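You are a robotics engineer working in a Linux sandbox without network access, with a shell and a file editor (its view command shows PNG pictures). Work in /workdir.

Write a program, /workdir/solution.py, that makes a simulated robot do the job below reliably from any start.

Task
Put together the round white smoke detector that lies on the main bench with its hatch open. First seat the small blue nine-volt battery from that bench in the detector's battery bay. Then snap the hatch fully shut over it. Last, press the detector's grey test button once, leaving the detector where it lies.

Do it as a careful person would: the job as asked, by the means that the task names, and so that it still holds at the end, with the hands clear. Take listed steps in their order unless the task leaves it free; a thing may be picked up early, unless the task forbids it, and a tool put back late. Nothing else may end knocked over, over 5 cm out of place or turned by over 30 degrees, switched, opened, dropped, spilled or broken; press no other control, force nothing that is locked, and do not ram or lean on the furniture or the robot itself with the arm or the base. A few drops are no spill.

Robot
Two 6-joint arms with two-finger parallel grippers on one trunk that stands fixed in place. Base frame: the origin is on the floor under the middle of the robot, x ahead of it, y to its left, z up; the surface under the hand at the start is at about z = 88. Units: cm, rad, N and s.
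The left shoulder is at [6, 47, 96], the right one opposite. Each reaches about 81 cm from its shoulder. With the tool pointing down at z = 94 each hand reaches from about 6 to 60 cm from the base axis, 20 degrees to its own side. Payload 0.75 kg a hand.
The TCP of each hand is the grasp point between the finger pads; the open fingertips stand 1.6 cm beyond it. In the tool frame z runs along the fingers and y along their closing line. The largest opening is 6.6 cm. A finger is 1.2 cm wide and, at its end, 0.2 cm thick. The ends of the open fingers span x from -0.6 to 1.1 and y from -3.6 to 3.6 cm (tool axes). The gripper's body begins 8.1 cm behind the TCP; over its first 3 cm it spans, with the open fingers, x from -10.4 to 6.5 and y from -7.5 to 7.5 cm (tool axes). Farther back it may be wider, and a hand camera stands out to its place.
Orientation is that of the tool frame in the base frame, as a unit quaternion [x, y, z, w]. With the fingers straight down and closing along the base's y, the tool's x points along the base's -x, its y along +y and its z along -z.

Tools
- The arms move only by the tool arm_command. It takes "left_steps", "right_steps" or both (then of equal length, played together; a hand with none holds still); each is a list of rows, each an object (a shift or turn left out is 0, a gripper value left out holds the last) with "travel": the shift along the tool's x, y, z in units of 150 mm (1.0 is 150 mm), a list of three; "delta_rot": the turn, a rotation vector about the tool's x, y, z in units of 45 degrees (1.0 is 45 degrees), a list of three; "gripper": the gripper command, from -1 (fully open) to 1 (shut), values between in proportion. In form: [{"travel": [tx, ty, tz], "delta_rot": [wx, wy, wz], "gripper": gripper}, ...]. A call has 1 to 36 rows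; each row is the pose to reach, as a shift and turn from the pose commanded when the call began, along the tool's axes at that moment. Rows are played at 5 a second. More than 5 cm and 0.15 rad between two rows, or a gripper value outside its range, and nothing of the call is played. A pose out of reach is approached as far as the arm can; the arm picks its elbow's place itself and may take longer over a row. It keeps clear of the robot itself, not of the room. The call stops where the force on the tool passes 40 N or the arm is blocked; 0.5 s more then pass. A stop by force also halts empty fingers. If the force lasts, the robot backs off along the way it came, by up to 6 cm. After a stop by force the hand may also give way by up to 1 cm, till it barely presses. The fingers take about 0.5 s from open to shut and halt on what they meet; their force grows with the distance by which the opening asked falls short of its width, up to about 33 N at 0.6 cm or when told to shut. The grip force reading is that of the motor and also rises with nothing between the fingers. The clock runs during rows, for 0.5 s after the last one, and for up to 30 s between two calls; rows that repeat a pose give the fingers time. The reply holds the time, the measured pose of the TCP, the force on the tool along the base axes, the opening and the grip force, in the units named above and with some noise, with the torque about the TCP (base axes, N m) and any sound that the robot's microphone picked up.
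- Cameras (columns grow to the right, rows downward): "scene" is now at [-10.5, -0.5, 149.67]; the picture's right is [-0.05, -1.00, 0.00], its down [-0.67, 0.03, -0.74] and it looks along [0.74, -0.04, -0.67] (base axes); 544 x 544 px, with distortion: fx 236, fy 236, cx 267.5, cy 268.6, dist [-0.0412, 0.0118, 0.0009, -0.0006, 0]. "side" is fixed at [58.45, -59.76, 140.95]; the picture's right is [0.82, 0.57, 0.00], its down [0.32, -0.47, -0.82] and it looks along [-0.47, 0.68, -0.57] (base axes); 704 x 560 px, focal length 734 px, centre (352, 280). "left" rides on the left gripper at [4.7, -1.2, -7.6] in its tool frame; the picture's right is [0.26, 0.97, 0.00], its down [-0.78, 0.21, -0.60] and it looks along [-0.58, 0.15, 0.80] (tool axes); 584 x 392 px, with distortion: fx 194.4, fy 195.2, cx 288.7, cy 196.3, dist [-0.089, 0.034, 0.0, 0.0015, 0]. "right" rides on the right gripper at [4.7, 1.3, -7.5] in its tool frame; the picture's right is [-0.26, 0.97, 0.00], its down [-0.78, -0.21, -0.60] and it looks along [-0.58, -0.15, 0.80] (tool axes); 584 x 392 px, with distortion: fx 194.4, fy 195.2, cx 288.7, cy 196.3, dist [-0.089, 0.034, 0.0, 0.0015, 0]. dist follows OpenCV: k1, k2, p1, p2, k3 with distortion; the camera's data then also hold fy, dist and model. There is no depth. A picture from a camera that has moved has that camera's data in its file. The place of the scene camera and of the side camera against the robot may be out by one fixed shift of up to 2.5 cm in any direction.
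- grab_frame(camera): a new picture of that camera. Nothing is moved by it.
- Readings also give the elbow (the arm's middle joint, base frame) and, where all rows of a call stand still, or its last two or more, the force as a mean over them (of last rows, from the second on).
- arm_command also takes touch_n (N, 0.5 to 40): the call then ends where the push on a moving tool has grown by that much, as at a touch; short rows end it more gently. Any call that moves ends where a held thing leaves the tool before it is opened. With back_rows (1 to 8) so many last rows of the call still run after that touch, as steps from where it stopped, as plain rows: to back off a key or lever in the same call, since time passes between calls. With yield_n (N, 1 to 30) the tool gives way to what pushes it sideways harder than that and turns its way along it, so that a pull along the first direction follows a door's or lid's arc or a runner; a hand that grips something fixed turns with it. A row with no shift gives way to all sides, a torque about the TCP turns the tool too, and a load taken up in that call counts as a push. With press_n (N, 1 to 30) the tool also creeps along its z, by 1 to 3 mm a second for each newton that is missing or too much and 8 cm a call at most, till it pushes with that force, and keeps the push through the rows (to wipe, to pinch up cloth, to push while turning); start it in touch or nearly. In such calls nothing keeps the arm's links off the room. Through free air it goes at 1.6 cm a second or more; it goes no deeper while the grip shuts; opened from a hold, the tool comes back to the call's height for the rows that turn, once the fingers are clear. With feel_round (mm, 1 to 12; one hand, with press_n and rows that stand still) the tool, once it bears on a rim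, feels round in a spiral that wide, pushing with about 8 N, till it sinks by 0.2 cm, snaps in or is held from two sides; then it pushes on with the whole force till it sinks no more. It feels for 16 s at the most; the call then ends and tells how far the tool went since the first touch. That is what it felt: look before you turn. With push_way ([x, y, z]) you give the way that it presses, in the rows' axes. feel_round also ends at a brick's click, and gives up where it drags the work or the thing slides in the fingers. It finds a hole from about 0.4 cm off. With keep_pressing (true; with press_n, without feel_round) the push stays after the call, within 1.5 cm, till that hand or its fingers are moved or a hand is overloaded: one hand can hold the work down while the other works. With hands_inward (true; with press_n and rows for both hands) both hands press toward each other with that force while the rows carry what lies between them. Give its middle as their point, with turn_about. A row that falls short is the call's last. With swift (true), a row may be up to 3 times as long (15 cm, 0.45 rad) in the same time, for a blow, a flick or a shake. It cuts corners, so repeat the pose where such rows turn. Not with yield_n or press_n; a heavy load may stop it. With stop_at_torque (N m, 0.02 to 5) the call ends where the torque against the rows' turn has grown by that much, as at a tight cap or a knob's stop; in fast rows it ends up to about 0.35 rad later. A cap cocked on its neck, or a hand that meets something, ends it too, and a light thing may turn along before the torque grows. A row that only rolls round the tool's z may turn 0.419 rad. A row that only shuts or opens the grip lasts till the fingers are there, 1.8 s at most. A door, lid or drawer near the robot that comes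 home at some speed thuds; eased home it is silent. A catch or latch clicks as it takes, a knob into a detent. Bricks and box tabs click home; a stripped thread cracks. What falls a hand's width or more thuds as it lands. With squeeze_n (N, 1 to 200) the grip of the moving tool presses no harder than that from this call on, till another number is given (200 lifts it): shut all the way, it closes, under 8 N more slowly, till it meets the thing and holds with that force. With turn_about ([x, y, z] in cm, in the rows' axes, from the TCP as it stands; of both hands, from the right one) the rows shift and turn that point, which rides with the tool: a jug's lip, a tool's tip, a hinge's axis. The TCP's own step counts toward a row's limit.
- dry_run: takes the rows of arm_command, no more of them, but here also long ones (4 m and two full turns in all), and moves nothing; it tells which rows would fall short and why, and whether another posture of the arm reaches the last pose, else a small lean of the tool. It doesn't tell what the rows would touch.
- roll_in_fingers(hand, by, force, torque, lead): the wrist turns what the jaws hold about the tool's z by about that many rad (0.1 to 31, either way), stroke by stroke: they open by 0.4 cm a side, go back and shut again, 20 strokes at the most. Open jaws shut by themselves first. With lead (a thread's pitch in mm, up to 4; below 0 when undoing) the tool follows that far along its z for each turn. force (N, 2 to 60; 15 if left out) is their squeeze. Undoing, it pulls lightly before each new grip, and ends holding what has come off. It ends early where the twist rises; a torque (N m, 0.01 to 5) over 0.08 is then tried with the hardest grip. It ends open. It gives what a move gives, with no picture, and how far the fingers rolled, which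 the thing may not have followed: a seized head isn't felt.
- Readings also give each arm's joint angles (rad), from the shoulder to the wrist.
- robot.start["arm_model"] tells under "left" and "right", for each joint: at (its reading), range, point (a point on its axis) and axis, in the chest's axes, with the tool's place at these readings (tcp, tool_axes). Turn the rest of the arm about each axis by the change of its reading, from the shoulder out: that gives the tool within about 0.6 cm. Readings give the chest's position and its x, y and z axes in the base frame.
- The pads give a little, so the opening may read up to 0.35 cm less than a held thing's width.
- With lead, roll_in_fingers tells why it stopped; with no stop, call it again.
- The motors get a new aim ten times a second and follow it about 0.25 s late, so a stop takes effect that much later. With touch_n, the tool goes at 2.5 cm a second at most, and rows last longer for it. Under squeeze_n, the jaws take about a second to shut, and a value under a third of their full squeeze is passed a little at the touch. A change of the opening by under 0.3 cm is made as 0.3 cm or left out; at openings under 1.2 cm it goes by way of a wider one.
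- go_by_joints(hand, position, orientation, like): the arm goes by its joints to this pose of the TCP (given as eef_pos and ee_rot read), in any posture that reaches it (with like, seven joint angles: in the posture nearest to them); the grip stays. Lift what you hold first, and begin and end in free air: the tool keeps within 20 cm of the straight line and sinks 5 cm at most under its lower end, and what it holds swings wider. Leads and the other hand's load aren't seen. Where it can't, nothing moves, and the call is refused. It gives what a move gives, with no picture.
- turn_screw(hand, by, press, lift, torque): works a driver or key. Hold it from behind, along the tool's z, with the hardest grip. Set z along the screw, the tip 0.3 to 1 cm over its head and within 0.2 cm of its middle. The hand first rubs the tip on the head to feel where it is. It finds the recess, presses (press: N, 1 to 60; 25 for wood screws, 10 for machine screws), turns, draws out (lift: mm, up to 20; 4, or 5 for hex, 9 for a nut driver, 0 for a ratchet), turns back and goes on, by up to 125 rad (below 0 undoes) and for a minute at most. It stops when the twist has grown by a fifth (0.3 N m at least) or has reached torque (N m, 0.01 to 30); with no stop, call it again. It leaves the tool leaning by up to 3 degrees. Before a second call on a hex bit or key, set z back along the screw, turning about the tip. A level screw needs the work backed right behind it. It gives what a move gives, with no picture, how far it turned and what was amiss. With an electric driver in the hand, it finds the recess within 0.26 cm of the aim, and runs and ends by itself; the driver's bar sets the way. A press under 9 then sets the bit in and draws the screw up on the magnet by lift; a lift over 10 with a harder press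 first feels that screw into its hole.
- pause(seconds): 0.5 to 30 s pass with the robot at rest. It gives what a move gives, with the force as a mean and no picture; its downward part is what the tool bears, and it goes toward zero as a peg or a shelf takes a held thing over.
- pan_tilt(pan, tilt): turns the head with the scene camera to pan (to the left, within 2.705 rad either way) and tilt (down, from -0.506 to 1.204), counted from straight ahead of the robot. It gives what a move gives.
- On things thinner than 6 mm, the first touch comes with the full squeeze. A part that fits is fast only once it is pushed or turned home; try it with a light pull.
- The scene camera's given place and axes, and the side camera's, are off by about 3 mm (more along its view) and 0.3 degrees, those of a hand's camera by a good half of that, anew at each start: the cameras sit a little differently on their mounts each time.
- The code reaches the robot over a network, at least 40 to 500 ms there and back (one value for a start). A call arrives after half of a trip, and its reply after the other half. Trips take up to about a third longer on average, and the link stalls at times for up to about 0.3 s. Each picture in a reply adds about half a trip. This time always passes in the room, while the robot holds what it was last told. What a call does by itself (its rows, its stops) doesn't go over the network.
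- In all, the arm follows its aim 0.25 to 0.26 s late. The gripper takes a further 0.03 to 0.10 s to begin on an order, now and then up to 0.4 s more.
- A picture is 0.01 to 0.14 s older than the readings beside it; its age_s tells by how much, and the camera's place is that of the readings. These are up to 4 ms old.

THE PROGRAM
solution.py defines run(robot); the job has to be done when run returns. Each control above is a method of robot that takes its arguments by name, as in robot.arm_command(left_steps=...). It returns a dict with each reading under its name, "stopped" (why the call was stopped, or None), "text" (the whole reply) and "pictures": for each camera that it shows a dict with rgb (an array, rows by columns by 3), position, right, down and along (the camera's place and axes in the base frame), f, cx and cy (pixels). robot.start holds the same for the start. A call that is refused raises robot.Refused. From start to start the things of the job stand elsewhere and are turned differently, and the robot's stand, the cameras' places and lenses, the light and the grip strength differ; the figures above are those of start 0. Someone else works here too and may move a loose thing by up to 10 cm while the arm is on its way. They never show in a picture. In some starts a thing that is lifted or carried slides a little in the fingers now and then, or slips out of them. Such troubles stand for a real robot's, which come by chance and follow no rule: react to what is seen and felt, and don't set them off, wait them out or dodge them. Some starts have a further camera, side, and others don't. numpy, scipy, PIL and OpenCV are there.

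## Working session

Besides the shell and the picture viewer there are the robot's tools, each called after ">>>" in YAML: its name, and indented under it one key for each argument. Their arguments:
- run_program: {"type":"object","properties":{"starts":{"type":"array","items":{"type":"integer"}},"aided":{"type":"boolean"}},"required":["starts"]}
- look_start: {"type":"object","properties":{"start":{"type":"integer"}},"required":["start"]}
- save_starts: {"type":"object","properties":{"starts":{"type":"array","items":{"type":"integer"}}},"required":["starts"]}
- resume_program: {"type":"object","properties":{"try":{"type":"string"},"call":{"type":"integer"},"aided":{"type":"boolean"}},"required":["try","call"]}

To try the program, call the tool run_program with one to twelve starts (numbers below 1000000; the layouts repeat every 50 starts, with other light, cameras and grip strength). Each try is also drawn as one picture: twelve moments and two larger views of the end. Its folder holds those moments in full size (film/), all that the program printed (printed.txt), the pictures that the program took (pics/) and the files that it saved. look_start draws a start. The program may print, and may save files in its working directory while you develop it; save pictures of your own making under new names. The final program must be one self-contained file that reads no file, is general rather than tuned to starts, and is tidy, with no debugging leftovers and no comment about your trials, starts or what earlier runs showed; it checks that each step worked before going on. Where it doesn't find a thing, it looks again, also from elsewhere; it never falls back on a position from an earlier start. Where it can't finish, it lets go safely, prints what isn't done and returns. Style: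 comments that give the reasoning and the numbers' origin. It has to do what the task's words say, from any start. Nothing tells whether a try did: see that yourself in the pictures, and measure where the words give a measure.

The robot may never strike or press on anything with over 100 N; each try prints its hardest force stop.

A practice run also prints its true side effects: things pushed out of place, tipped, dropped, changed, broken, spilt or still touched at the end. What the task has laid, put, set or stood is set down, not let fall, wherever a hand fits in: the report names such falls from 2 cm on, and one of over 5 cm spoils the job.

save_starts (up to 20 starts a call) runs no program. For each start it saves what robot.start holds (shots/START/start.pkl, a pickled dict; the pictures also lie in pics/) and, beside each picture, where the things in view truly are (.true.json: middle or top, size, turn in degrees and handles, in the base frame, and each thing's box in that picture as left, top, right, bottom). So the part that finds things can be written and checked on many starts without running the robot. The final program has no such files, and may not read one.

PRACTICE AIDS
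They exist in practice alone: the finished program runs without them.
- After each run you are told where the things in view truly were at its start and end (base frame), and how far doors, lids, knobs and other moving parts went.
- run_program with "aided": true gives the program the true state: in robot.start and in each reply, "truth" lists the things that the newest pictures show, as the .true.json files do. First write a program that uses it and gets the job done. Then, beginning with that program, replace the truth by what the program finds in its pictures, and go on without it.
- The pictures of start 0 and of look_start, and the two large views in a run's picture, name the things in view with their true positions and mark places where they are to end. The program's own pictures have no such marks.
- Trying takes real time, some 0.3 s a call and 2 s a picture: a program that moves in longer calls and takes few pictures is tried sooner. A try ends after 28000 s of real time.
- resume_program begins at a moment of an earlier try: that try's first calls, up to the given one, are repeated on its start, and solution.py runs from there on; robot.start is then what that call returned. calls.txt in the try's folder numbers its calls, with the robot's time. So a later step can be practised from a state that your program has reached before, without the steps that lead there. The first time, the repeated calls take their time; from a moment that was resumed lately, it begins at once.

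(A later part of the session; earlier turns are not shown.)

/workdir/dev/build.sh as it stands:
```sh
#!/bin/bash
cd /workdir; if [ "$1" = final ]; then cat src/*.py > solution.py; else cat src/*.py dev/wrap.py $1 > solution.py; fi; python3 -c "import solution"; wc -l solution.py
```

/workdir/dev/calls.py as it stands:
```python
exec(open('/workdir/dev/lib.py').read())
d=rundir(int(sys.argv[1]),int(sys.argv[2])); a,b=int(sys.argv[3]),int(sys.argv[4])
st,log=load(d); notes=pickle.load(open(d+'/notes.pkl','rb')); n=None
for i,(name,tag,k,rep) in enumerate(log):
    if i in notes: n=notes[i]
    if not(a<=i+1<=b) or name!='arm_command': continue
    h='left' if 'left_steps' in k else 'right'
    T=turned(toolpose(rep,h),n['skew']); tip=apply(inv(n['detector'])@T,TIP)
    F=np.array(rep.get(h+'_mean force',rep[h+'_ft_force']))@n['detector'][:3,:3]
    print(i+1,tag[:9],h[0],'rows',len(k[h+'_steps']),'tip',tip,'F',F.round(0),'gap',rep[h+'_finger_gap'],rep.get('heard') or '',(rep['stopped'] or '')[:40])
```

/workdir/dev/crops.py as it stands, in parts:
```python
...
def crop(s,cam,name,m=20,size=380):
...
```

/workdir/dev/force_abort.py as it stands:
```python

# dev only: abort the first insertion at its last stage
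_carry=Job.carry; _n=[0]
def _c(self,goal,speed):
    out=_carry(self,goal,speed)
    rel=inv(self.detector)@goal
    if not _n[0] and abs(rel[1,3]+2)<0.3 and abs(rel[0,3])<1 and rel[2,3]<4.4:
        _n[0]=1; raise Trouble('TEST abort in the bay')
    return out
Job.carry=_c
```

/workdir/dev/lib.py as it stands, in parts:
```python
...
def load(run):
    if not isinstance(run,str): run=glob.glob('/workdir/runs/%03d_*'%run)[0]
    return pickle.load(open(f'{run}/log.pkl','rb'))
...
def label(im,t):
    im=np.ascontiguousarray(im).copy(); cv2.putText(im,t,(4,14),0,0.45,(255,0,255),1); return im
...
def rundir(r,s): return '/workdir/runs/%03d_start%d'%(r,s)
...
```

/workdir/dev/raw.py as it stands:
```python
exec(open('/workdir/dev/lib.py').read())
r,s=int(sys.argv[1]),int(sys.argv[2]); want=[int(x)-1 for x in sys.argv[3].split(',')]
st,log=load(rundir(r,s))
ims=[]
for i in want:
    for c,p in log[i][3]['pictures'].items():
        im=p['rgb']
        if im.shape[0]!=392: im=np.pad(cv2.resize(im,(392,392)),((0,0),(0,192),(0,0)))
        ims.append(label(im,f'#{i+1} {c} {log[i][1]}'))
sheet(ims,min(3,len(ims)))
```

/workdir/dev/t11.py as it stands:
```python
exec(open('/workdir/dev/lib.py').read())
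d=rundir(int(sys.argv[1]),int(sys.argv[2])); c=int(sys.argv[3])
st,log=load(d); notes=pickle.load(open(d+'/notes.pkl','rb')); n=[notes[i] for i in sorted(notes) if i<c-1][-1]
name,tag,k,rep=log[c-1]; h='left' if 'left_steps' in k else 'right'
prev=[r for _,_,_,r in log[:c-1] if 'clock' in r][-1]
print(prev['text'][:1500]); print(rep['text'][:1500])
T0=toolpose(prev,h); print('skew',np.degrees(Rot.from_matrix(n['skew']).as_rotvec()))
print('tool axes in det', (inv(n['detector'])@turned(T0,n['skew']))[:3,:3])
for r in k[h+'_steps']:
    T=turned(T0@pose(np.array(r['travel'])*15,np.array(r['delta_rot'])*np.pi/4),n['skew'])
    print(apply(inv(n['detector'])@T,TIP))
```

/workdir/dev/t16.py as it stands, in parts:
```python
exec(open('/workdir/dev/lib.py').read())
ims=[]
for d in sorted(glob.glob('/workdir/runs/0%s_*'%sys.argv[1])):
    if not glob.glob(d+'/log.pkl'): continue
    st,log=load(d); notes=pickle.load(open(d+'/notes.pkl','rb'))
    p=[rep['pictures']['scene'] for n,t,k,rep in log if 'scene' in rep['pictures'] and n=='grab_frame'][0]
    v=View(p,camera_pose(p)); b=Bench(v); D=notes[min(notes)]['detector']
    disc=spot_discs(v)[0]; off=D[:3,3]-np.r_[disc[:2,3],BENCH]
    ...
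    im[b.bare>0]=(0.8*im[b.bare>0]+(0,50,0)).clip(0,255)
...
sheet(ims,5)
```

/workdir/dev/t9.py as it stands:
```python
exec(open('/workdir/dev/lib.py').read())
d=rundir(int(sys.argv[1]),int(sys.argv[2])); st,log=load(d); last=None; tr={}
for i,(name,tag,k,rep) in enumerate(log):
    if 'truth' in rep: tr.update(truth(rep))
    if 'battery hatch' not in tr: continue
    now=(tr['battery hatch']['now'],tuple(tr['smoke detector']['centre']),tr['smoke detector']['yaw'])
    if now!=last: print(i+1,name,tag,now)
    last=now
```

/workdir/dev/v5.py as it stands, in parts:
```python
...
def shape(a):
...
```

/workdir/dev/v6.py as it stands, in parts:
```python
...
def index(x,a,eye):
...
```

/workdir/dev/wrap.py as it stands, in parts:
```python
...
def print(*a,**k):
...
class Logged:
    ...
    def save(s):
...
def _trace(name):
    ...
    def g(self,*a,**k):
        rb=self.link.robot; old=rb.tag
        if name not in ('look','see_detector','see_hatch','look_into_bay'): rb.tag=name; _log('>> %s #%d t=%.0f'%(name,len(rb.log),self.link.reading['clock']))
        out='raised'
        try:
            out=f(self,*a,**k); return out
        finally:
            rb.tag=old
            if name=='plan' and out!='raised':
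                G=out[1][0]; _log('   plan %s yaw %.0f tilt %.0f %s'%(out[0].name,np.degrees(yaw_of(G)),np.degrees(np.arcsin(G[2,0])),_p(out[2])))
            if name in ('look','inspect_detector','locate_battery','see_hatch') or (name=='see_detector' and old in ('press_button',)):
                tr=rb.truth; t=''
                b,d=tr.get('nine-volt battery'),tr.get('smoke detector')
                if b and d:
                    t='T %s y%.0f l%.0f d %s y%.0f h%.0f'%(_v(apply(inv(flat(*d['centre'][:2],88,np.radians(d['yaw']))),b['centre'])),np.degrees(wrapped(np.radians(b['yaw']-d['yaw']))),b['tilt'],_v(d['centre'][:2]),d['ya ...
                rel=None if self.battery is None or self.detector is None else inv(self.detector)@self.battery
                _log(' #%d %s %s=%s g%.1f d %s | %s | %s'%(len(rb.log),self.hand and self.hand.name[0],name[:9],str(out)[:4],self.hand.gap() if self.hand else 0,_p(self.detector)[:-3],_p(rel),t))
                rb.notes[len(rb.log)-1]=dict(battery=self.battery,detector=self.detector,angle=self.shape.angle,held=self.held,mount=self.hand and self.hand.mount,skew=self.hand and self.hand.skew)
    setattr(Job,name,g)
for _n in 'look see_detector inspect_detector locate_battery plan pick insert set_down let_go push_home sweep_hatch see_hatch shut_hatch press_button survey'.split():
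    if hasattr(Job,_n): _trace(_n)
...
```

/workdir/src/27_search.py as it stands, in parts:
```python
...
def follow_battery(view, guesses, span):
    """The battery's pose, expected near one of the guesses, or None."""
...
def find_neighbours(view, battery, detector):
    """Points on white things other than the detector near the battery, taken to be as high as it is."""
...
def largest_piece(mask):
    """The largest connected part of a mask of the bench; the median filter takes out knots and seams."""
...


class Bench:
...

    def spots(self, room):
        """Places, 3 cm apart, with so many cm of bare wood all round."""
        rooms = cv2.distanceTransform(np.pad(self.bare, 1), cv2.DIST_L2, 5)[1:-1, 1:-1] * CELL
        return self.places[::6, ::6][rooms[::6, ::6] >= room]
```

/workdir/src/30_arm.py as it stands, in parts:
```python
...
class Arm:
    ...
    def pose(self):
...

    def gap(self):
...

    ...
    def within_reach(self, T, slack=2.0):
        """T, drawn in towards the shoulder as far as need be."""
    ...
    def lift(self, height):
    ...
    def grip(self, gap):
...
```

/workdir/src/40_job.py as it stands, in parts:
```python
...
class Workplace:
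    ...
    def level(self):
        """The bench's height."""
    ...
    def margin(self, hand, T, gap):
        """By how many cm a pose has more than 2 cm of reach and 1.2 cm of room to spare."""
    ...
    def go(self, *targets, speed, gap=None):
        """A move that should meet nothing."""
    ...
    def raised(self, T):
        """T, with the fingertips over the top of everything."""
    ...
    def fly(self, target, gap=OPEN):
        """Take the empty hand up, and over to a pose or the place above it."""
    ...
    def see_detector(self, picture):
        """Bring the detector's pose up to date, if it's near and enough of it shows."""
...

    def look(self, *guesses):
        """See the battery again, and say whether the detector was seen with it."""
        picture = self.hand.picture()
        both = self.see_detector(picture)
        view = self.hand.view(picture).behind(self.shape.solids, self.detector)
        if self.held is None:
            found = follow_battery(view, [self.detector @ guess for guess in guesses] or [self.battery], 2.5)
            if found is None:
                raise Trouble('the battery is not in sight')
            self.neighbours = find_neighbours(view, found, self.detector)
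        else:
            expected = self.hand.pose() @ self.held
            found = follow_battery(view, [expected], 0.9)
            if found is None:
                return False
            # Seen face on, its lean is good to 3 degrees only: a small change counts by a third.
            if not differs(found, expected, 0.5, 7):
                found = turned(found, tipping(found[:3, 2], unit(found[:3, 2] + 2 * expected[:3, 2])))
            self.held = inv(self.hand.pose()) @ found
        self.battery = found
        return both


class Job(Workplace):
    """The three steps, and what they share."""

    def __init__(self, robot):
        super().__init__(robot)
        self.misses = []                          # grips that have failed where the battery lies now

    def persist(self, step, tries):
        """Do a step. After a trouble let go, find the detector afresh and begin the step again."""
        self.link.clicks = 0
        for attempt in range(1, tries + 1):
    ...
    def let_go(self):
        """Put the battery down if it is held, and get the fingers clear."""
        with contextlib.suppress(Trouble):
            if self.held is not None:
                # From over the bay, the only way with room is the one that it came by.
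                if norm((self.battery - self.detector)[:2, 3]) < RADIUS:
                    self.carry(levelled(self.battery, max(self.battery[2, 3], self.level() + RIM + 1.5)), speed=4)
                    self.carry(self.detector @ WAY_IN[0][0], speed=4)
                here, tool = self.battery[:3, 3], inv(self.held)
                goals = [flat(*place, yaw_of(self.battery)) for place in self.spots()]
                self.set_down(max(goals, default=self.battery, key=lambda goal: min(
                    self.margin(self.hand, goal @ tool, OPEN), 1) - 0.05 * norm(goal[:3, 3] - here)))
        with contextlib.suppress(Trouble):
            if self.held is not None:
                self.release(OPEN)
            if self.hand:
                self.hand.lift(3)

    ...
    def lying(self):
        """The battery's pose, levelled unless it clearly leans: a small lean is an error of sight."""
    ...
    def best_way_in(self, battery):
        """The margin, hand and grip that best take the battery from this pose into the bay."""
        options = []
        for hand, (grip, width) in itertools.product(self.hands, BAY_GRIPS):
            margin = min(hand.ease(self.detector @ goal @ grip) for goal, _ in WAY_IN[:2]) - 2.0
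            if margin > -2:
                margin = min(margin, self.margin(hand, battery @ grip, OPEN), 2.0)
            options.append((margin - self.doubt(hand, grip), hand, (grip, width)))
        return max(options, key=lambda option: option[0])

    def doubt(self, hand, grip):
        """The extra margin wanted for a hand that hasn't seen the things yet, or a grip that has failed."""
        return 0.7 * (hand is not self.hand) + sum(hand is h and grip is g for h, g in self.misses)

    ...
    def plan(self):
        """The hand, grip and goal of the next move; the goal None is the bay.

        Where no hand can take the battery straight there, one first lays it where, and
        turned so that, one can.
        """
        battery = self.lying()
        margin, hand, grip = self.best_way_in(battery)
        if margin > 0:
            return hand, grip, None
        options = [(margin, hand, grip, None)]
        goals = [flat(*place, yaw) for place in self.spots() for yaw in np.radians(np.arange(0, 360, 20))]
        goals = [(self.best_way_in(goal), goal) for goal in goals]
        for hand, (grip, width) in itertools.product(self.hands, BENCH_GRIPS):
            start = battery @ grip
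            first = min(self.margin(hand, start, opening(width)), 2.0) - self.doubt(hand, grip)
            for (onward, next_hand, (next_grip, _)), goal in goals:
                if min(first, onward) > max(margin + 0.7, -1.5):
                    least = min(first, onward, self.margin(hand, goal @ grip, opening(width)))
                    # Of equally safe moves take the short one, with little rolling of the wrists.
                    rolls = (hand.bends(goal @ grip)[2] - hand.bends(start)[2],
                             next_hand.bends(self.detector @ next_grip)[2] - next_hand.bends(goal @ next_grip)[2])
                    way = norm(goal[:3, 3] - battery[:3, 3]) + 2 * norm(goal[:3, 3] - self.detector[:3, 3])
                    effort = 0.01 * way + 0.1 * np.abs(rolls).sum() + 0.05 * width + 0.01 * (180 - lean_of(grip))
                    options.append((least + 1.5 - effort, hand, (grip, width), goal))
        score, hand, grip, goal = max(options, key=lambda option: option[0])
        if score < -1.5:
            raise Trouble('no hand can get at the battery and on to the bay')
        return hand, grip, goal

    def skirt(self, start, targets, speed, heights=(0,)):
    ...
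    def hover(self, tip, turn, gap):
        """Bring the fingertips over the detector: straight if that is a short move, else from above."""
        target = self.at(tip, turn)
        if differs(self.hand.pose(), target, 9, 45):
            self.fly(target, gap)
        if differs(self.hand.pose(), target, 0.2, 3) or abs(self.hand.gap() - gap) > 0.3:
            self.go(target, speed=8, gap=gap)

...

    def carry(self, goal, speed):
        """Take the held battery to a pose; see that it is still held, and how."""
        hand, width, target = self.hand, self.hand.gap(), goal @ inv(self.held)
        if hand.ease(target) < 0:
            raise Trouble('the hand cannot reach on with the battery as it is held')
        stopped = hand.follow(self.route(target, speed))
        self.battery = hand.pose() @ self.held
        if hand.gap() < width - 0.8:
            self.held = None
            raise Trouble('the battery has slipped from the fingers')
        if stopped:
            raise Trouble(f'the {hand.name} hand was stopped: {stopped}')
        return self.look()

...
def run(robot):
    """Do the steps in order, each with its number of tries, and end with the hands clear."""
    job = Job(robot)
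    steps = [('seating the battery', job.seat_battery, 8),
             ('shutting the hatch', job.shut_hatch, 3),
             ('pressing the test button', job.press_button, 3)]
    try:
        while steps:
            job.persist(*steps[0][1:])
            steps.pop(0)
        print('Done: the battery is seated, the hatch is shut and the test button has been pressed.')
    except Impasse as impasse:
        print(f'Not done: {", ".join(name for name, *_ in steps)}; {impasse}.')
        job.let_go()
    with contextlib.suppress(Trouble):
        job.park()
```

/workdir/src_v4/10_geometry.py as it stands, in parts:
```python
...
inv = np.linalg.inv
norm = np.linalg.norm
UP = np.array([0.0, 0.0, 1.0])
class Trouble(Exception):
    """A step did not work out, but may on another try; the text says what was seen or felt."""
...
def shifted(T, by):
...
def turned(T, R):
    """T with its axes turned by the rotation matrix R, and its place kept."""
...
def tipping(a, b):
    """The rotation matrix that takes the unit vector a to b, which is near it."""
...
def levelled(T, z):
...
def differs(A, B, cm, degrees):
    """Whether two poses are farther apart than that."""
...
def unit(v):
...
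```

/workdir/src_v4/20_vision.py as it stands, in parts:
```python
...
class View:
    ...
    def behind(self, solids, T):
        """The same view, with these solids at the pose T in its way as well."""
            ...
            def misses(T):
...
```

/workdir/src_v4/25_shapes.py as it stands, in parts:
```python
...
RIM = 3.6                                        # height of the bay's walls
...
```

View /workdir/dev/a.png

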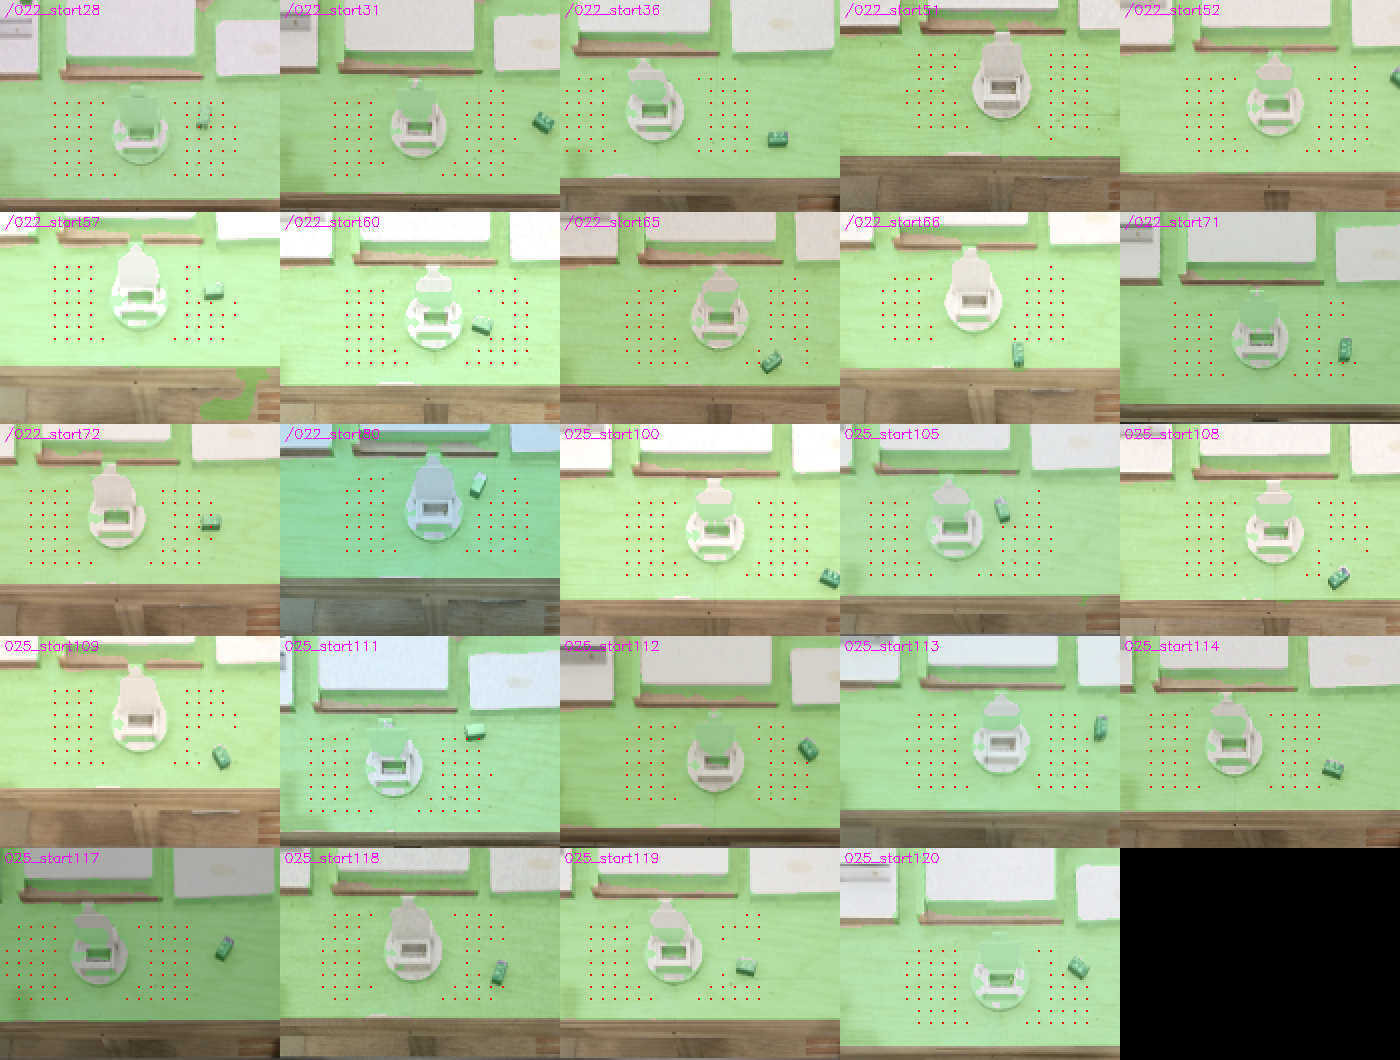

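```bash
cd /workdir; python3 - <<'E'
import glob
f=glob.glob('src/27_search*')[0]; s=open(f).read()
old=s[s.index("        # Glare is as pale as"):s.index("    def vacate")]
new='''        # Glare is as pale as a white thing, but within 1 cm it changes no more than wood does.
        change = cv2.morphologyEx(np.nan_to_num(colours), cv2.MORPH_GRADIENT, np.ones((5, 5)))
        glare = near & (grey > np.median(grey[near]) - 0.1) & (change < (0.08, 0.07)).all(-1)
        self.bare = largest_piece(bare | glare)

'''
open(f,'w').write(s.replace(old,new))
E
python3 dev/t16.py '2[25]'; python3 -c "
from PIL import Image
im=Image.open('/workdir/dev/a.png'); im.crop((0,212,1400,848)).save('/workdir/dev/a.png')"; dev/build.sh dev/force_abort.py
```

```text
1664 solution.py
```

View /workdir/dev/a.png

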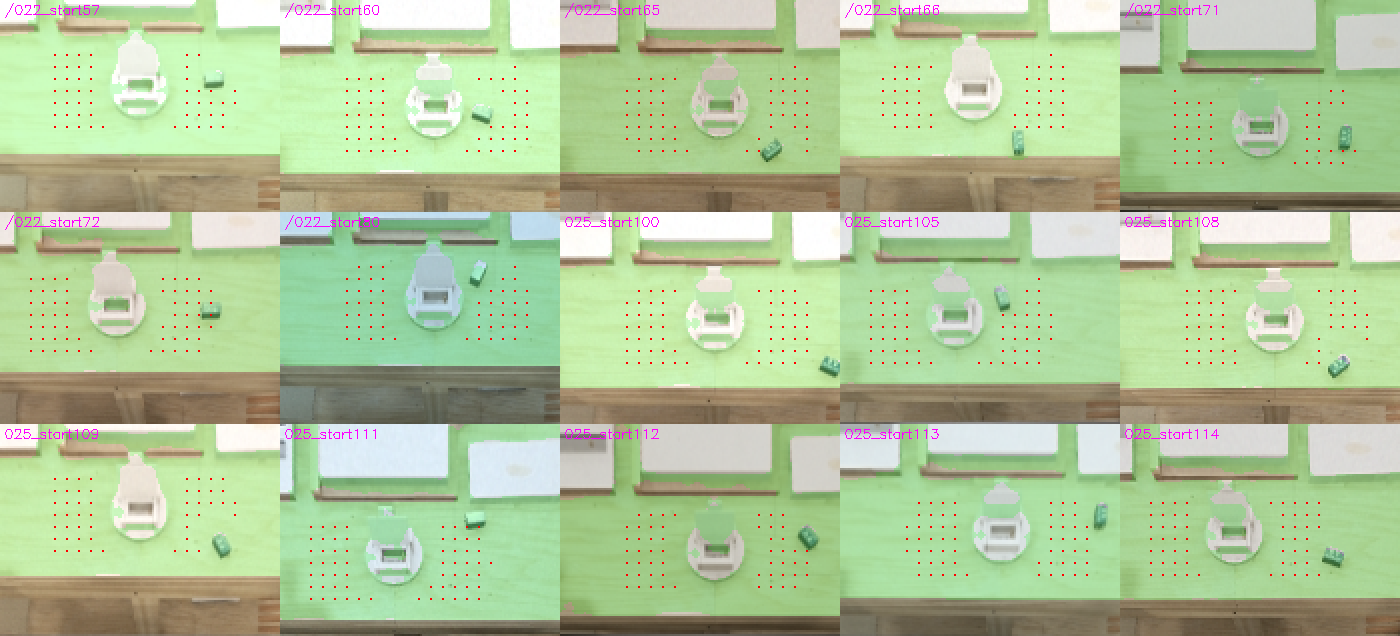

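>>> run_program:
  starts: [57,7,109,66]
  aided: true

```text
start 57: the program ran to its end; ended at 296 s after 137 calls; force stops 0; side effects: none; picture: runs/032_start57/film.png
truly, at the start (base frame, cm): nine-volt battery middle [46.9, -12.6, 88.8], turned 93.0 degrees; detector battery bay top [43.0, 4.9, 89.2], turned -90.0 degrees; battery hatch middle [46.1, 5.0, 94.8], turned to 105.0 degrees (shut 0.0, open 105.0); detector test button middle [48.0, 6.0, 92.2], slid to -0.0 (shut 0.0, open 0.4); freshly filled sample board middle [40.0, -63.0, 88.9], turned -93.0 degrees; smoke detector middle [45.0, 5.0, 89.8], turned -90.0 degrees; glued casing on backer middle [41.0, -90.0, 89.5], turned -88.0 degrees; glued casing on backer middle [52.0, -90.0, 89.5], turned -90.0 degrees; sleeved cable splice middle [65.0, -70.0, 88.5], turned 4.0 degrees; sleeved cable splice middle [65.0, -65.0, 88.5], turned 0.0 degrees; mitred return piece middle [62.0, -52.5, 88.9], turned -85.0 degrees; brad strip middle [65.0, -79.0, 88.1], turned -90.0 degrees; brad strip middle [65.0, -86.5, 88.1], turned -87.0 degrees; mitred return piece middle [62.0, -45.0, 88.9], turned -90.0 degrees; brad strip middle [65.0, -94.0, 88.1], turned -84.0 degrees; marked drawer front middle [69.0, 7.0, 90.1], turned -90.0 degrees
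truly, at the end (base frame, cm): nine-volt battery middle [39.8, 5.3, 90.0], turned -90.0 degrees; detector battery bay top [39.7, 5.2, 89.2], turned -90.0 degrees; battery hatch middle [38.8, 5.3, 91.6], turned to -0.0 degrees (shut 0.0, open 105.0); detector test button middle [44.7, 6.3, 92.2], slid to -0.0 (shut 0.0, open 0.4); smoke detector middle [41.7, 5.3, 89.8], turned -90.0 degrees; freshly filled sample board middle [40.0, -63.0, 88.9], turned -93.0 degrees; mitred return piece middle [62.0, -45.0, 88.9], turned -90.0 degrees
truly, parts that move: battery hatch turns from 0 (shut) to 105 (open) degrees: 105 at the start, -0 to 105 on the way, -0 at the end; detector test button slides from 0 (shut) to 4 (open) mm: -0 at the start, -0 to 4 on the way, -0 at the end; battery contact springs slides from 0 (shut) to 5 (open) mm: -0 at the start, -0 to 1.1 on the way, 0.8 at the end; glue gun trigger slides from 0 (shut) to 9 (open) mm: -0 at the start, -0 to -0 on the way, -0 at the end
Trying again: the battery is not where it was.
Trying again: TEST abort in the bay.
#127 shut_hatch click
#134 press_button click
Done: the battery is seated, the hatch is shut and the test button has been pressed.
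END calls 137 pictures 48 clock [295.7] cpu 35

start 7: the program ran to its end; ended at 230 s after 119 calls; force stops 0; side effects: none; picture: runs/032_start7/film.png
truly, at the start (base frame, cm): nine-volt battery middle [46.9, -12.6, 88.8], turned 93.0 degrees; detector battery bay top [43.0, 4.9, 89.2], turned -90.0 degrees; battery hatch middle [46.1, 5.0, 94.8], turned to 105.0 degrees (shut 0.0, open 105.0); detector test button middle [48.0, 6.0, 92.2], slid to -0.0 (shut 0.0, open 0.4); battery contact springs middle [43.0, 2.5, 90.2], slid to -0.0 (shut 0.0, open 0.5); smoke detector middle [45.0, 5.0, 89.8], turned -90.0 degrees; filled trim board middle [65.0, -25.0, 88.9], turned -88.0 degrees
truly, at the end (base frame, cm): nine-volt battery middle [43.0, 5.1, 90.0], turned -90.0 degrees; detector battery bay top [43.0, 5.0, 89.2], turned -90.0 degrees; battery hatch middle [42.0, 5.1, 91.6], turned to -0.0 degrees (shut 0.0, open 105.0); detector test button middle [48.0, 6.1, 92.2], slid to -0.0 (shut 0.0, open 0.4); freshly filled sample board middle [40.0, -63.0, 88.9], turned -93.0 degrees; smoke detector middle [45.0, 5.1, 89.8], turned -90.0 degrees; battery contact springs middle [42.9, 2.5, 90.2], slid to 0.08 (shut 0.0, open 0.5); mitred return piece middle [62.0, -45.0, 88.9], turned -90.0 degrees
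truly, parts that move: battery hatch turns from 0 (shut) to 105 (open) degrees: 105 at the start, -0 to 105 on the way, -0 at the end; detector test button slides from 0 (shut) to 4 (open) mm: -0 at the start, -0 to 4 on the way, -0 at the end; battery contact springs slides from 0 (shut) to 5 (open) mm: -0 at the start, -0 to 0.8 on the way, 0.8 at the end; glue gun switch turns from -25 (shut) to 25 (open) degrees: -25 at the start, -25 to -25 on the way, -25 at the end; glue gun trigger slides from 0 (shut) to 9 (open) mm: -0 at the start, -0 to -0 on the way, -0 at the end; right runner screw slides from 0 (shut) to 14 (open) mm: 14 at the start, 14 to 14 on the way, 14 at the end
Trying again: the battery is not in sight.
Trying again: TEST abort in the bay.
#109 shut_hatch click
#116 press_button click
Done: the battery is seated, the hatch is shut and the test button has been pressed.
END calls 119 pictures 42 clock [229.8] cpu 36

start 109: the program ran to its end; ended at 257 s after 138 calls; force stops 0; side effects: none; picture: runs/032_start109/film.png
truly, at the start (base frame, cm): nine-volt battery middle [36.7, -14.5, 88.8], turned 29.0 degrees; detector battery bay top [43.0, 4.9, 89.2], turned -90.0 degrees; battery hatch middle [46.1, 5.0, 94.8], turned to 105.0 degrees (shut 0.0, open 105.0); detector test button middle [48.0, 6.0, 92.2], slid to -0.0 (shut 0.0, open 0.4); battery contact springs middle [43.0, 2.5, 90.2], slid to -0.0 (shut 0.0, open 0.5); smoke detector middle [45.0, 5.0, 89.8], turned -90.0 degrees; filled trim board middle [65.0, -25.0, 88.9], turned -88.0 degrees
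truly, at the end (base frame, cm): nine-volt battery middle [42.9, 5.2, 90.0], turned -90.0 degrees; detector battery bay top [42.9, 5.1, 89.2], turned -90.0 degrees; battery hatch middle [42.0, 5.2, 91.6], turned to -0.0 degrees (shut 0.0, open 105.0); detector test button middle [47.9, 6.2, 92.2], slid to -0.0 (shut 0.0, open 0.4); freshly filled sample board middle [40.0, -63.0, 88.9], turned -93.0 degrees; smoke detector middle [44.9, 5.2, 89.8], turned -90.0 degrees; battery contact springs middle [42.9, 2.6, 90.2], slid to 0.08 (shut 0.0, open 0.5); mitred return piece middle [62.0, -45.0, 88.9], turned -90.0 degrees
truly, parts that move: battery hatch turns from 0 (shut) to 105 (open) degrees: 105 at the start, -0 to 105 on the way, -0 at the end; detector test button slides from 0 (shut) to 4 (open) mm: -0 at the start, -0 to 4 on the way, -0 at the end; battery contact springs slides from 0 (shut) to 5 (open) mm: -0 at the start, -0 to 0.8 on the way, 0.8 at the end; right runner screw slides from 0 (shut) to 14 (open) mm: 14 at the start, 14 to 14 on the way, 14 at the end; middle runner screw slides from 0 (shut) to 14 (open) mm: 0 at the start, 0 to 0 on the way, 0 at the end
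#20 insert stopped in row 14 (right hand): the held thing left the tool; the commanded pose is now the measured one the held thing
Trying again: the battery has slipped from the fingers.
Trying again: TEST abort in the bay.
#74 pick stopped in row 5 (left hand): the held thing left the tool; the commanded pose is now the measured one the held thing lef
Trying again: the battery has slipped from the fingers.
#88 pick stopped in row 5 (left hand): the held thing left the tool; the commanded pose is now the measured one the held thing lef
Trying again: the battery has slipped from the fingers.
#128 shut_hatch click
#135 press_button click
Done: the battery is seated, the hatch is shut and the test button has been pressed.
END calls 138 pictures 49 clock [257.4] cpu 33

start 66: the program ran to its end; ended at 262 s after 120 calls; force stops 0; side effects: none; picture: runs/032_start66/film.png
truly, at the start (base frame, cm): nine-volt battery middle [32.5, -5.7, 88.8], turned -174.0 degrees; detector battery bay top [43.0, 4.9, 89.2], turned -90.0 degrees; battery hatch middle [46.1, 5.0, 94.8], turned to 105.0 degrees (shut 0.0, open 105.0); detector test button middle [48.0, 6.0, 92.2], slid to -0.0 (shut 0.0, open 0.4); battery contact springs middle [43.0, 2.5, 90.2], slid to -0.0 (shut 0.0, open 0.5); smoke detector middle [45.0, 5.0, 89.8], turned -90.0 degrees; marked drawer front middle [69.0, 7.0, 90.1], turned -90.0 degrees
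truly, at the end (base frame, cm): nine-volt battery middle [36.8, 14.3, 88.8], turned -76.0 degrees; detector battery bay top [43.0, 4.9, 89.2], turned -90.0 degrees; battery hatch middle [46.1, 5.0, 94.8], turned to 105.0 degrees (shut 0.0, open 105.0); detector test button middle [48.0, 6.0, 92.2], slid to -0.0 (shut 0.0, open 0.4); freshly filled sample board middle [40.0, -63.0, 88.9], turned -93.0 degrees; smoke detector middle [45.0, 5.0, 89.8], turned -90.0 degrees; battery contact springs middle [43.0, 2.5, 90.2], slid to -0.0 (shut 0.0, open 0.5); mitred return piece middle [62.0, -45.0, 88.9], turned -90.0 degrees
truly, parts that move: battery hatch turns from 0 (shut) to 105 (open) degrees: 105 at the start, 105 to 105 on the way, 105 at the end; detector test button slides from 0 (shut) to 4 (open) mm: -0 at the start, -0 to -0 on the way, -0 at the end; battery contact springs slides from 0 (shut) to 5 (open) mm: -0 at the start, -0 to -0 on the way, -0 at the end
Trying again: TEST abort in the bay.
#74 pick stopped in row 5 (left hand): the held thing left the tool; the commanded pose is now the measured one the held thing lef
Trying again: the battery has slipped from the fingers.
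Trying again: the battery is not in sight.
Trying again: the battery is not in sight.
Trying again: the battery is not in sight.
Trying again: the battery is not in sight.
Trying again: the battery is not in sight.
Not done: seating the battery, shutting the hatch, pressing the test button; the battery is not in sight.
END calls 120 pictures 47 clock [261.6] cpu 69
```

```bash
cd /workdir; python3 dev/t9.py 32 57; sed -n '/#7[0-9] /,$p' runs/032_start66/trace.txt | cut -c1-150 | head -32; python3 dev/raw.py 32 66 $(python3 - <<'E'
exec(open('/workdir/dev/lib.py').read())
st,log=load(rundir(32,66)); print(','.join([str(i+1) for i,l in enumerate(log) if l[0]=='grab_frame' and i>74][:6]))
E
)
```

```text
1 grab_frame  (105.0, (45.0, 5.0, 89.8), -90.0)
68 arm_command let_go (104.4, (42.0, 4.9, 89.8), -90.0)
104 arm_command insert (104.5, (42.0, 4.9, 89.8), -90.0)
109 arm_command push_home (104.4, (42.1, 5.1, 89.8), -90.0)
110 arm_command push_home (104.5, (42.0, 5.0, 89.8), -90.0)
123 arm_command sweep_hatch (8.4, (42.0, 5.0, 89.8), -90.0)
127 arm_command shut_hatch (-0.0, (42.0, 5.0, 89.8), -90.0)
128 arm_command shut_hatch (-0.0, (41.9, 5.1, 89.8), -91.0)
135 arm_command press_button (-0.0, (41.7, 5.3, 89.8), -90.0)
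 #70 l look=True g6.6 d [44.4 3.9 87.9] y-91 | [-8.9 -7.1 1.0] y1 l2 | T [-8.9 -7.2 0.8] y1 l0 d [45.0 5.0] y-90 h105
 #72 l look=True g6.6 d [44.3 3.8 87.9] y-90 | [-9.0 -7.0 0.9] y0 l2 | T [-8.9 -7.2 0.8] y1 l0 d [45.0 5.0] y-90 h105
#74 pick stopped in row 5 (left hand): the held thing left the tool; the commanded pose is now the measured one the held thing left the tool; the comm
Trying again: the battery has slipped from the fingers.
>> let_go #74 t=134
>> inspect_detector #76 t=137
 #79 l inspect_d=True g6.6 d [44.5 4.0 88.1] y-90 | [-8.9 -7.4 3.1] y0 l0 | T [-9.3 -8.2 0.8] y14 l0 d [45.0 5.0] y-90 h105
>> locate_battery #79 t=140
 #81 l locate_ba=None g6.6 d [45.1 4.6 87.9] y-89 | [-9.1 -8.5 0.2] y14 l5 | T [-9.3 -8.2 0.8] y14 l0 d [45.0 5.0] y-90 h105
>> plan #81 t=144
   plan left yaw 90 tilt 33 -
>> pick #81 t=144
 #83 l look=rais g6.6 d [44.6 4.1 88.1] y-90 | [-9.3 -8.2 0.1] y15 l5 | T [-9.3 -8.2 0.8] y14 l0 d [45.0 5.0] y-90 h105
Trying again: the battery is not in sight.
>> let_go #83 t=149
>> inspect_detector #84 t=158
 #86 l inspect_d=True g6.6 d [44.5 4.0 88.2] y-91 | [-9.4 -8.1 -0.0] y15 l5 | T [-9.3 -8.2 0.8] y14 l0 d [45.0 5.0] y-90 h105
>> locate_battery #86 t=160
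 #88 l locate_ba=None g6.6 d [45.1 4.6 87.9] y-89 | [-9.1 -8.4 0.4] y13 l5 | T [-9.3 -8.2 0.8] y14 l0 d [45.0 5.0] y-90 h105
>> plan #88 t=164
   plan left yaw 90 tilt 33 -
>> pick #88 t=164
 #90 l look=rais g6.6 d [44.6 4.1 88.1] y-90 | [-9.4 -8.2 0.2] y15 l5 | T [-9.3 -8.2 0.8] y14 l0 d [45.0 5.0] y-90 h105
Trying again: the battery is not in sight.
>> let_go #90 t=168
>> inspect_detector #91 t=177
 #93 l inspect_d=True g6.6 d [44.5 4.0 88.2] y-91 | [-9.4 -8.1 0.1] y15 l5 | T [-9.3 -8.2 0.8] y14 l0 d [45.0 5.0] y-90 h105
>> locate_battery #93 t=179
 #95 l locate_ba=None g6.6 d [45.2 4.6 87.9] y-89 | [-9.2 -8.4 0.7] y14 l6 | T [-9.3 -8.2 0.8] y14 l0 d [45.0 5.0] y-90 h105
>> plan #95 t=183
   plan left yaw 90 tilt 33 -
>> pick #95 t=183
```

View /workdir/dev/a.png

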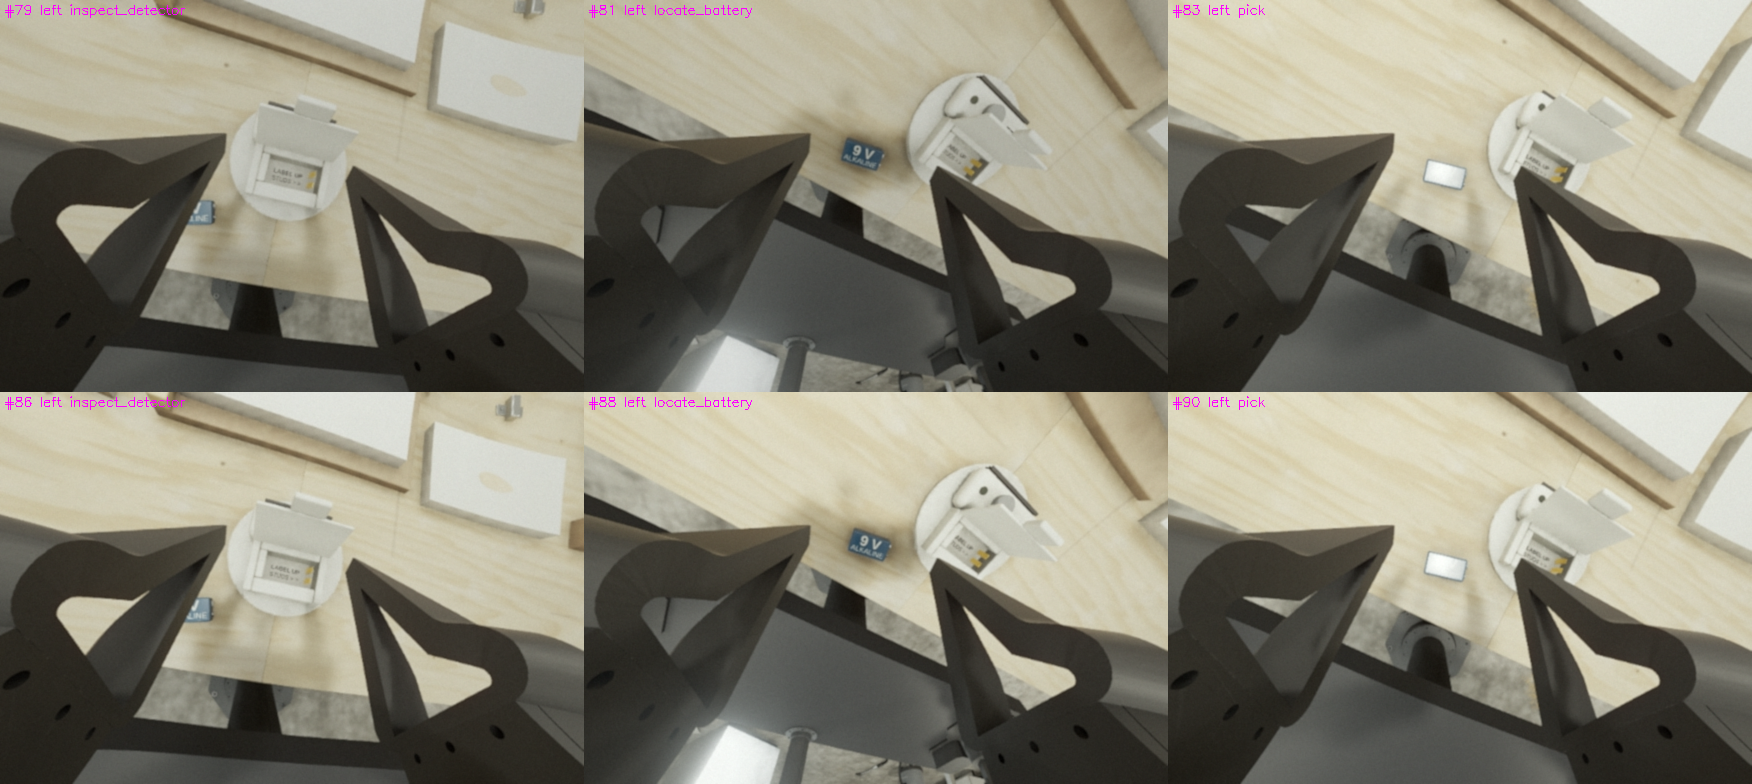

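```bash
cd /workdir; grep -A3 -B3 'TEST abort' runs/032_start57/trace.txt | cut -c1-150; grep -A6 'TEST abort' runs/032_start57/trace.txt | tail -3 | cut -c1-150; python3 dev/calls.py 32 57 62 70; python3 dev/t11.py 32 57 68 | tail -12
```

```text
 #61 r look=True g4.8 d [44.6 5.5 87.5] y-88 | [0.3 -8.3 5.4] y-0 l1 | T [0.3 -8.4 5.4] y0 l2 d [45.0 5.0] y-90 h105
 #63 r look=True g4.8 d [44.7 5.3 87.7] y-87 | [0.0 -2.0 5.1] y-0 l1 | T [0.1 -2.1 5.1] y0 l1 d [45.0 5.0] y-90 h105
 #65 r look=True g4.8 d [44.7 5.2 87.6] y-88 | [0.1 -1.9 4.0] y0 l1 | T [0.1 -1.9 4.0] y0 l0 d [45.0 5.0] y-90 h105
Trying again: TEST abort in the bay.
>> let_go #65 t=144
 #67 r look=True g4.8 d [44.7 5.2 87.6] y-87 | [0.3 -2.0 4.2] y-0 l1 | T [0.3 -2.0 4.2] y0 l1 d [45.0 5.0] y-90 h105
 #69 r look=True g4.8 d [41.6 5.2 87.5] y-88 | [0.3 -5.1 4.8] y0 l0 | T [0.4 -5.2 4.8] y1 l2 d [42.0 4.9] y-90 h104
>> set_down #69 t=150
 #71 r look=True g4.8 d [41.2 5.0 87.5] y-88 | [11.7 -4.6 3.4] y1 l0 | T [11.8 -4.6 3.4] y1 l1 d [42.0 4.9] y-90 h104
 #76 r look=True g6.6 d [41.2 5.0 87.5] y-88 | [11.8 -4.4 0.9] y2 l1 | T [11.9 -4.3 0.8] y2 l0 d [42.0 4.9] y-90 h104
62 insert r rows 10 tip [ 0.26 -1.93  5.2 ] F [11. -6. -0.] gap 4.8  
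64 insert r rows 4 tip [ 0.14 -1.9   3.87] F [-31.  17.   1.] gap 4.8  
66 let_go r rows 4 tip [ 0.3  -1.97  4.15] F [ 3. -0. -9.] gap 4.8  
68 let_go r rows 10 tip [ 0.21 -8.26  4.63] F [-24.  10.  -2.] gap 4.8  
70 set_down r rows 11 tip [11.85 -5.18  3.36] F [-18.   8.  -3.] gap 4.8  
 [ 0.81 -0.    0.58]
 [ 0.58 -0.04 -0.81]]
[ 0.43 -2.87  3.26]
[ 0.44 -3.66  3.38]
[ 0.44 -4.45  3.5 ]
[ 0.44 -5.24  3.62]
[ 0.44 -6.03  3.74]
[ 0.44 -6.81  3.85]
[ 0.44 -7.6   3.97]
[ 0.44 -8.39  4.09]
[ 0.44 -8.39  4.09]
[ 0.44 -8.39  4.09]
```

```bash
cd /workdir; cat > dev/ed.py <<'E'
import glob
def edit(pattern,pairs):
    f=glob.glob('/workdir/'+pattern)[0]; s=open(f).read()
    for old,new in pairs:
        if isinstance(old,tuple): a=s.index(old[0]); old=s[a:s.index(old[1],a)]
        assert s.count(old)==1,old; s=s.replace(old,new)
    open(f,'w').write(s)
E
python3 - <<'E'
exec(open('dev/ed.py').read())
edit('src/40_job*',[
(('    def look(self, *guesses):','\n\nclass Job'),'''    def glance(self):
        """A fresh view for seeing the battery in, and whether the detector was seen."""
        picture = self.hand.picture()
        seen = self.see_detector(picture)
        return self.hand.view(picture).behind(self.shape.solids, self.detector), seen

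    def look(self, *guesses):
        """See the lying battery again, and say whether the detector was seen with it."""
        for stepped in (False, True):
            view, both = self.glance()
            found = follow_battery(view, [self.detector @ guess for guess in guesses] or [self.battery], 2.5)
            if found is not None:
                self.battery, self.neighbours = found, find_neighbours(view, found, self.detector)
                return both
            # Glare can wipe out the label. A step back by 0.3 of the distance turns the view by 15 degrees.
            here = self.hand.pose()
            way = 0.4 * UP - unit(here[:3, 0] * (1, 1, 0))
            back = self.hand.within_reach(shifted(here, 0.3 * norm(view.eye - self.battery[:3, 3]) * way))
            if stepped or self.margin(self.hand, back, self.hand.gap()) < -0.5:
                raise Trouble('the battery is not in sight')
            self.go(back, speed=10)

    def look_at_load(self):
        """See how the battery sits in the fingers, and say whether both it and the detector were seen."""
        view, both = self.glance()
        expected = self.hand.pose() @ self.held
        found = follow_battery(view, [expected], 0.9)
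        if found is None:
            return False
        # Seen face on, its lean is good to 3 degrees only: a small change counts by a third.
        if not differs(found, expected, 0.5, 7):
            found = turned(found, tipping(found[:3, 2], unit(found[:3, 2] + 2 * expected[:3, 2])))
        self.battery, self.held = found, inv(self.hand.pose()) @ found
        return both
'''),
('''            raise Trouble(f'the {hand.name} hand was stopped: {stopped}')
        return self.look()''','''            raise Trouble(f'the {hand.name} hand was stopped: {stopped}')
        return self.look_at_load()'''),
('''                    self.carry(levelled(self.battery, max(self.battery[2, 3], self.level() + RIM + 1.5)), speed=4)
''','''                    self.hand.lift(max(self.level() + RIM + 2 - self.battery[2, 3], 0))
'''),
('# From over the bay, the only way with room is the one that it came by.','# From the bay, the only way with room is the one it came by: over the rim and out in front.'),
('# grips that have failed where the battery lies now','# picks that failed: the hand, the grip and where the battery lay'),
('margin - self.doubt(hand, grip), hand','margin - self.doubt(hand, grip, battery), hand'),
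(('    def doubt(','    def spots('),'''    def doubt(self, hand, grip, battery):
        """The extra margin wanted for a hand that hasn't seen the things yet, or a grip that failed there."""
        failures = sum(hand is h and grip is g and not differs(battery, at, 2.5, 15) for h, g, at in self.misses)
        return 0.7 * (hand is not self.hand) + failures

'''),
('2.0) - self.doubt(hand, grip)','2.0) - self.doubt(hand, grip, battery)'),
('''        if score < -1.5:
''','''        if score < -1.5:
            # With nothing else left, the grips that failed get another chance.
            self.misses = []
'''),
(('        self.fly(target, gap)\n        for height','    def carry('),'''        # It counts as a miss until the fingers have closed on it.
        self.misses.append((hand, grip, self.lying()))
        self.fly(target, gap)
        for height, speed, leeway in ((3.0, 12, 3.0), (0.0, 5, 1.5), (None, 3, 1.2)):
            self.look()
            before, target = target, self.lying() @ grip
            if differs(before, target, leeway, 20):
                raise Trouble('the battery is not where it was')
            if height == 3.0 and self.margin(hand, target, gap) < least:
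                raise Trouble('there is less room for this grip than it seemed')
            # The long way down has to be straight, also after a step back to see better.
            if height == 3.0 and differs(hand.pose(), self.raised(target), 4, 180):
                self.fly(target, gap)
            # Within 0.25 cm, the closing fingers centre it by themselves.
            if height is not None or differs(hand.pose(), target, 0.25, 6):
                self.go(shifted(target, (height or 0) * UP), speed=speed)
        hand.grip(0)
        if abs(hand.gap() - width) > 0.45:
            shut_to = hand.gap()
            hand.grip(gap)
            raise Trouble(f'the fingers shut to {shut_to:.1f} cm, not on {width} cm')
        self.misses.pop()
        self.held = inv(hand.pose()) @ self.lying()
        self.carry(shifted(self.lying(), 2.5 * UP), speed=6)

'''),
("job.seat_battery, 8)","job.seat_battery, 10)"),
])
edit('dev/wrap.py',[("if name not in ('look','see_detector'","if name not in ('look','look_at_load','see_detector'"),("if name in ('look','inspect_detector'","if name in ('look','look_at_load','inspect_detector'"),("in 'look see_detector","in 'look look_at_load see_detector")])
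E
dev/build.sh dev/force_abort.py; grep -n "misses" src/40_job*
```

```text
1683 solution.py
241:        self.misses = []                          # picks that failed: the hand, the grip and where the battery lay
293:        failures = sum(hand is h and grip is g and not differs(battery, at, 2.5, 15) for h, g, at in self.misses)
331:            self.misses = []
447:        self.misses.append((hand, grip, self.lying()))
467:        self.misses.pop()
```

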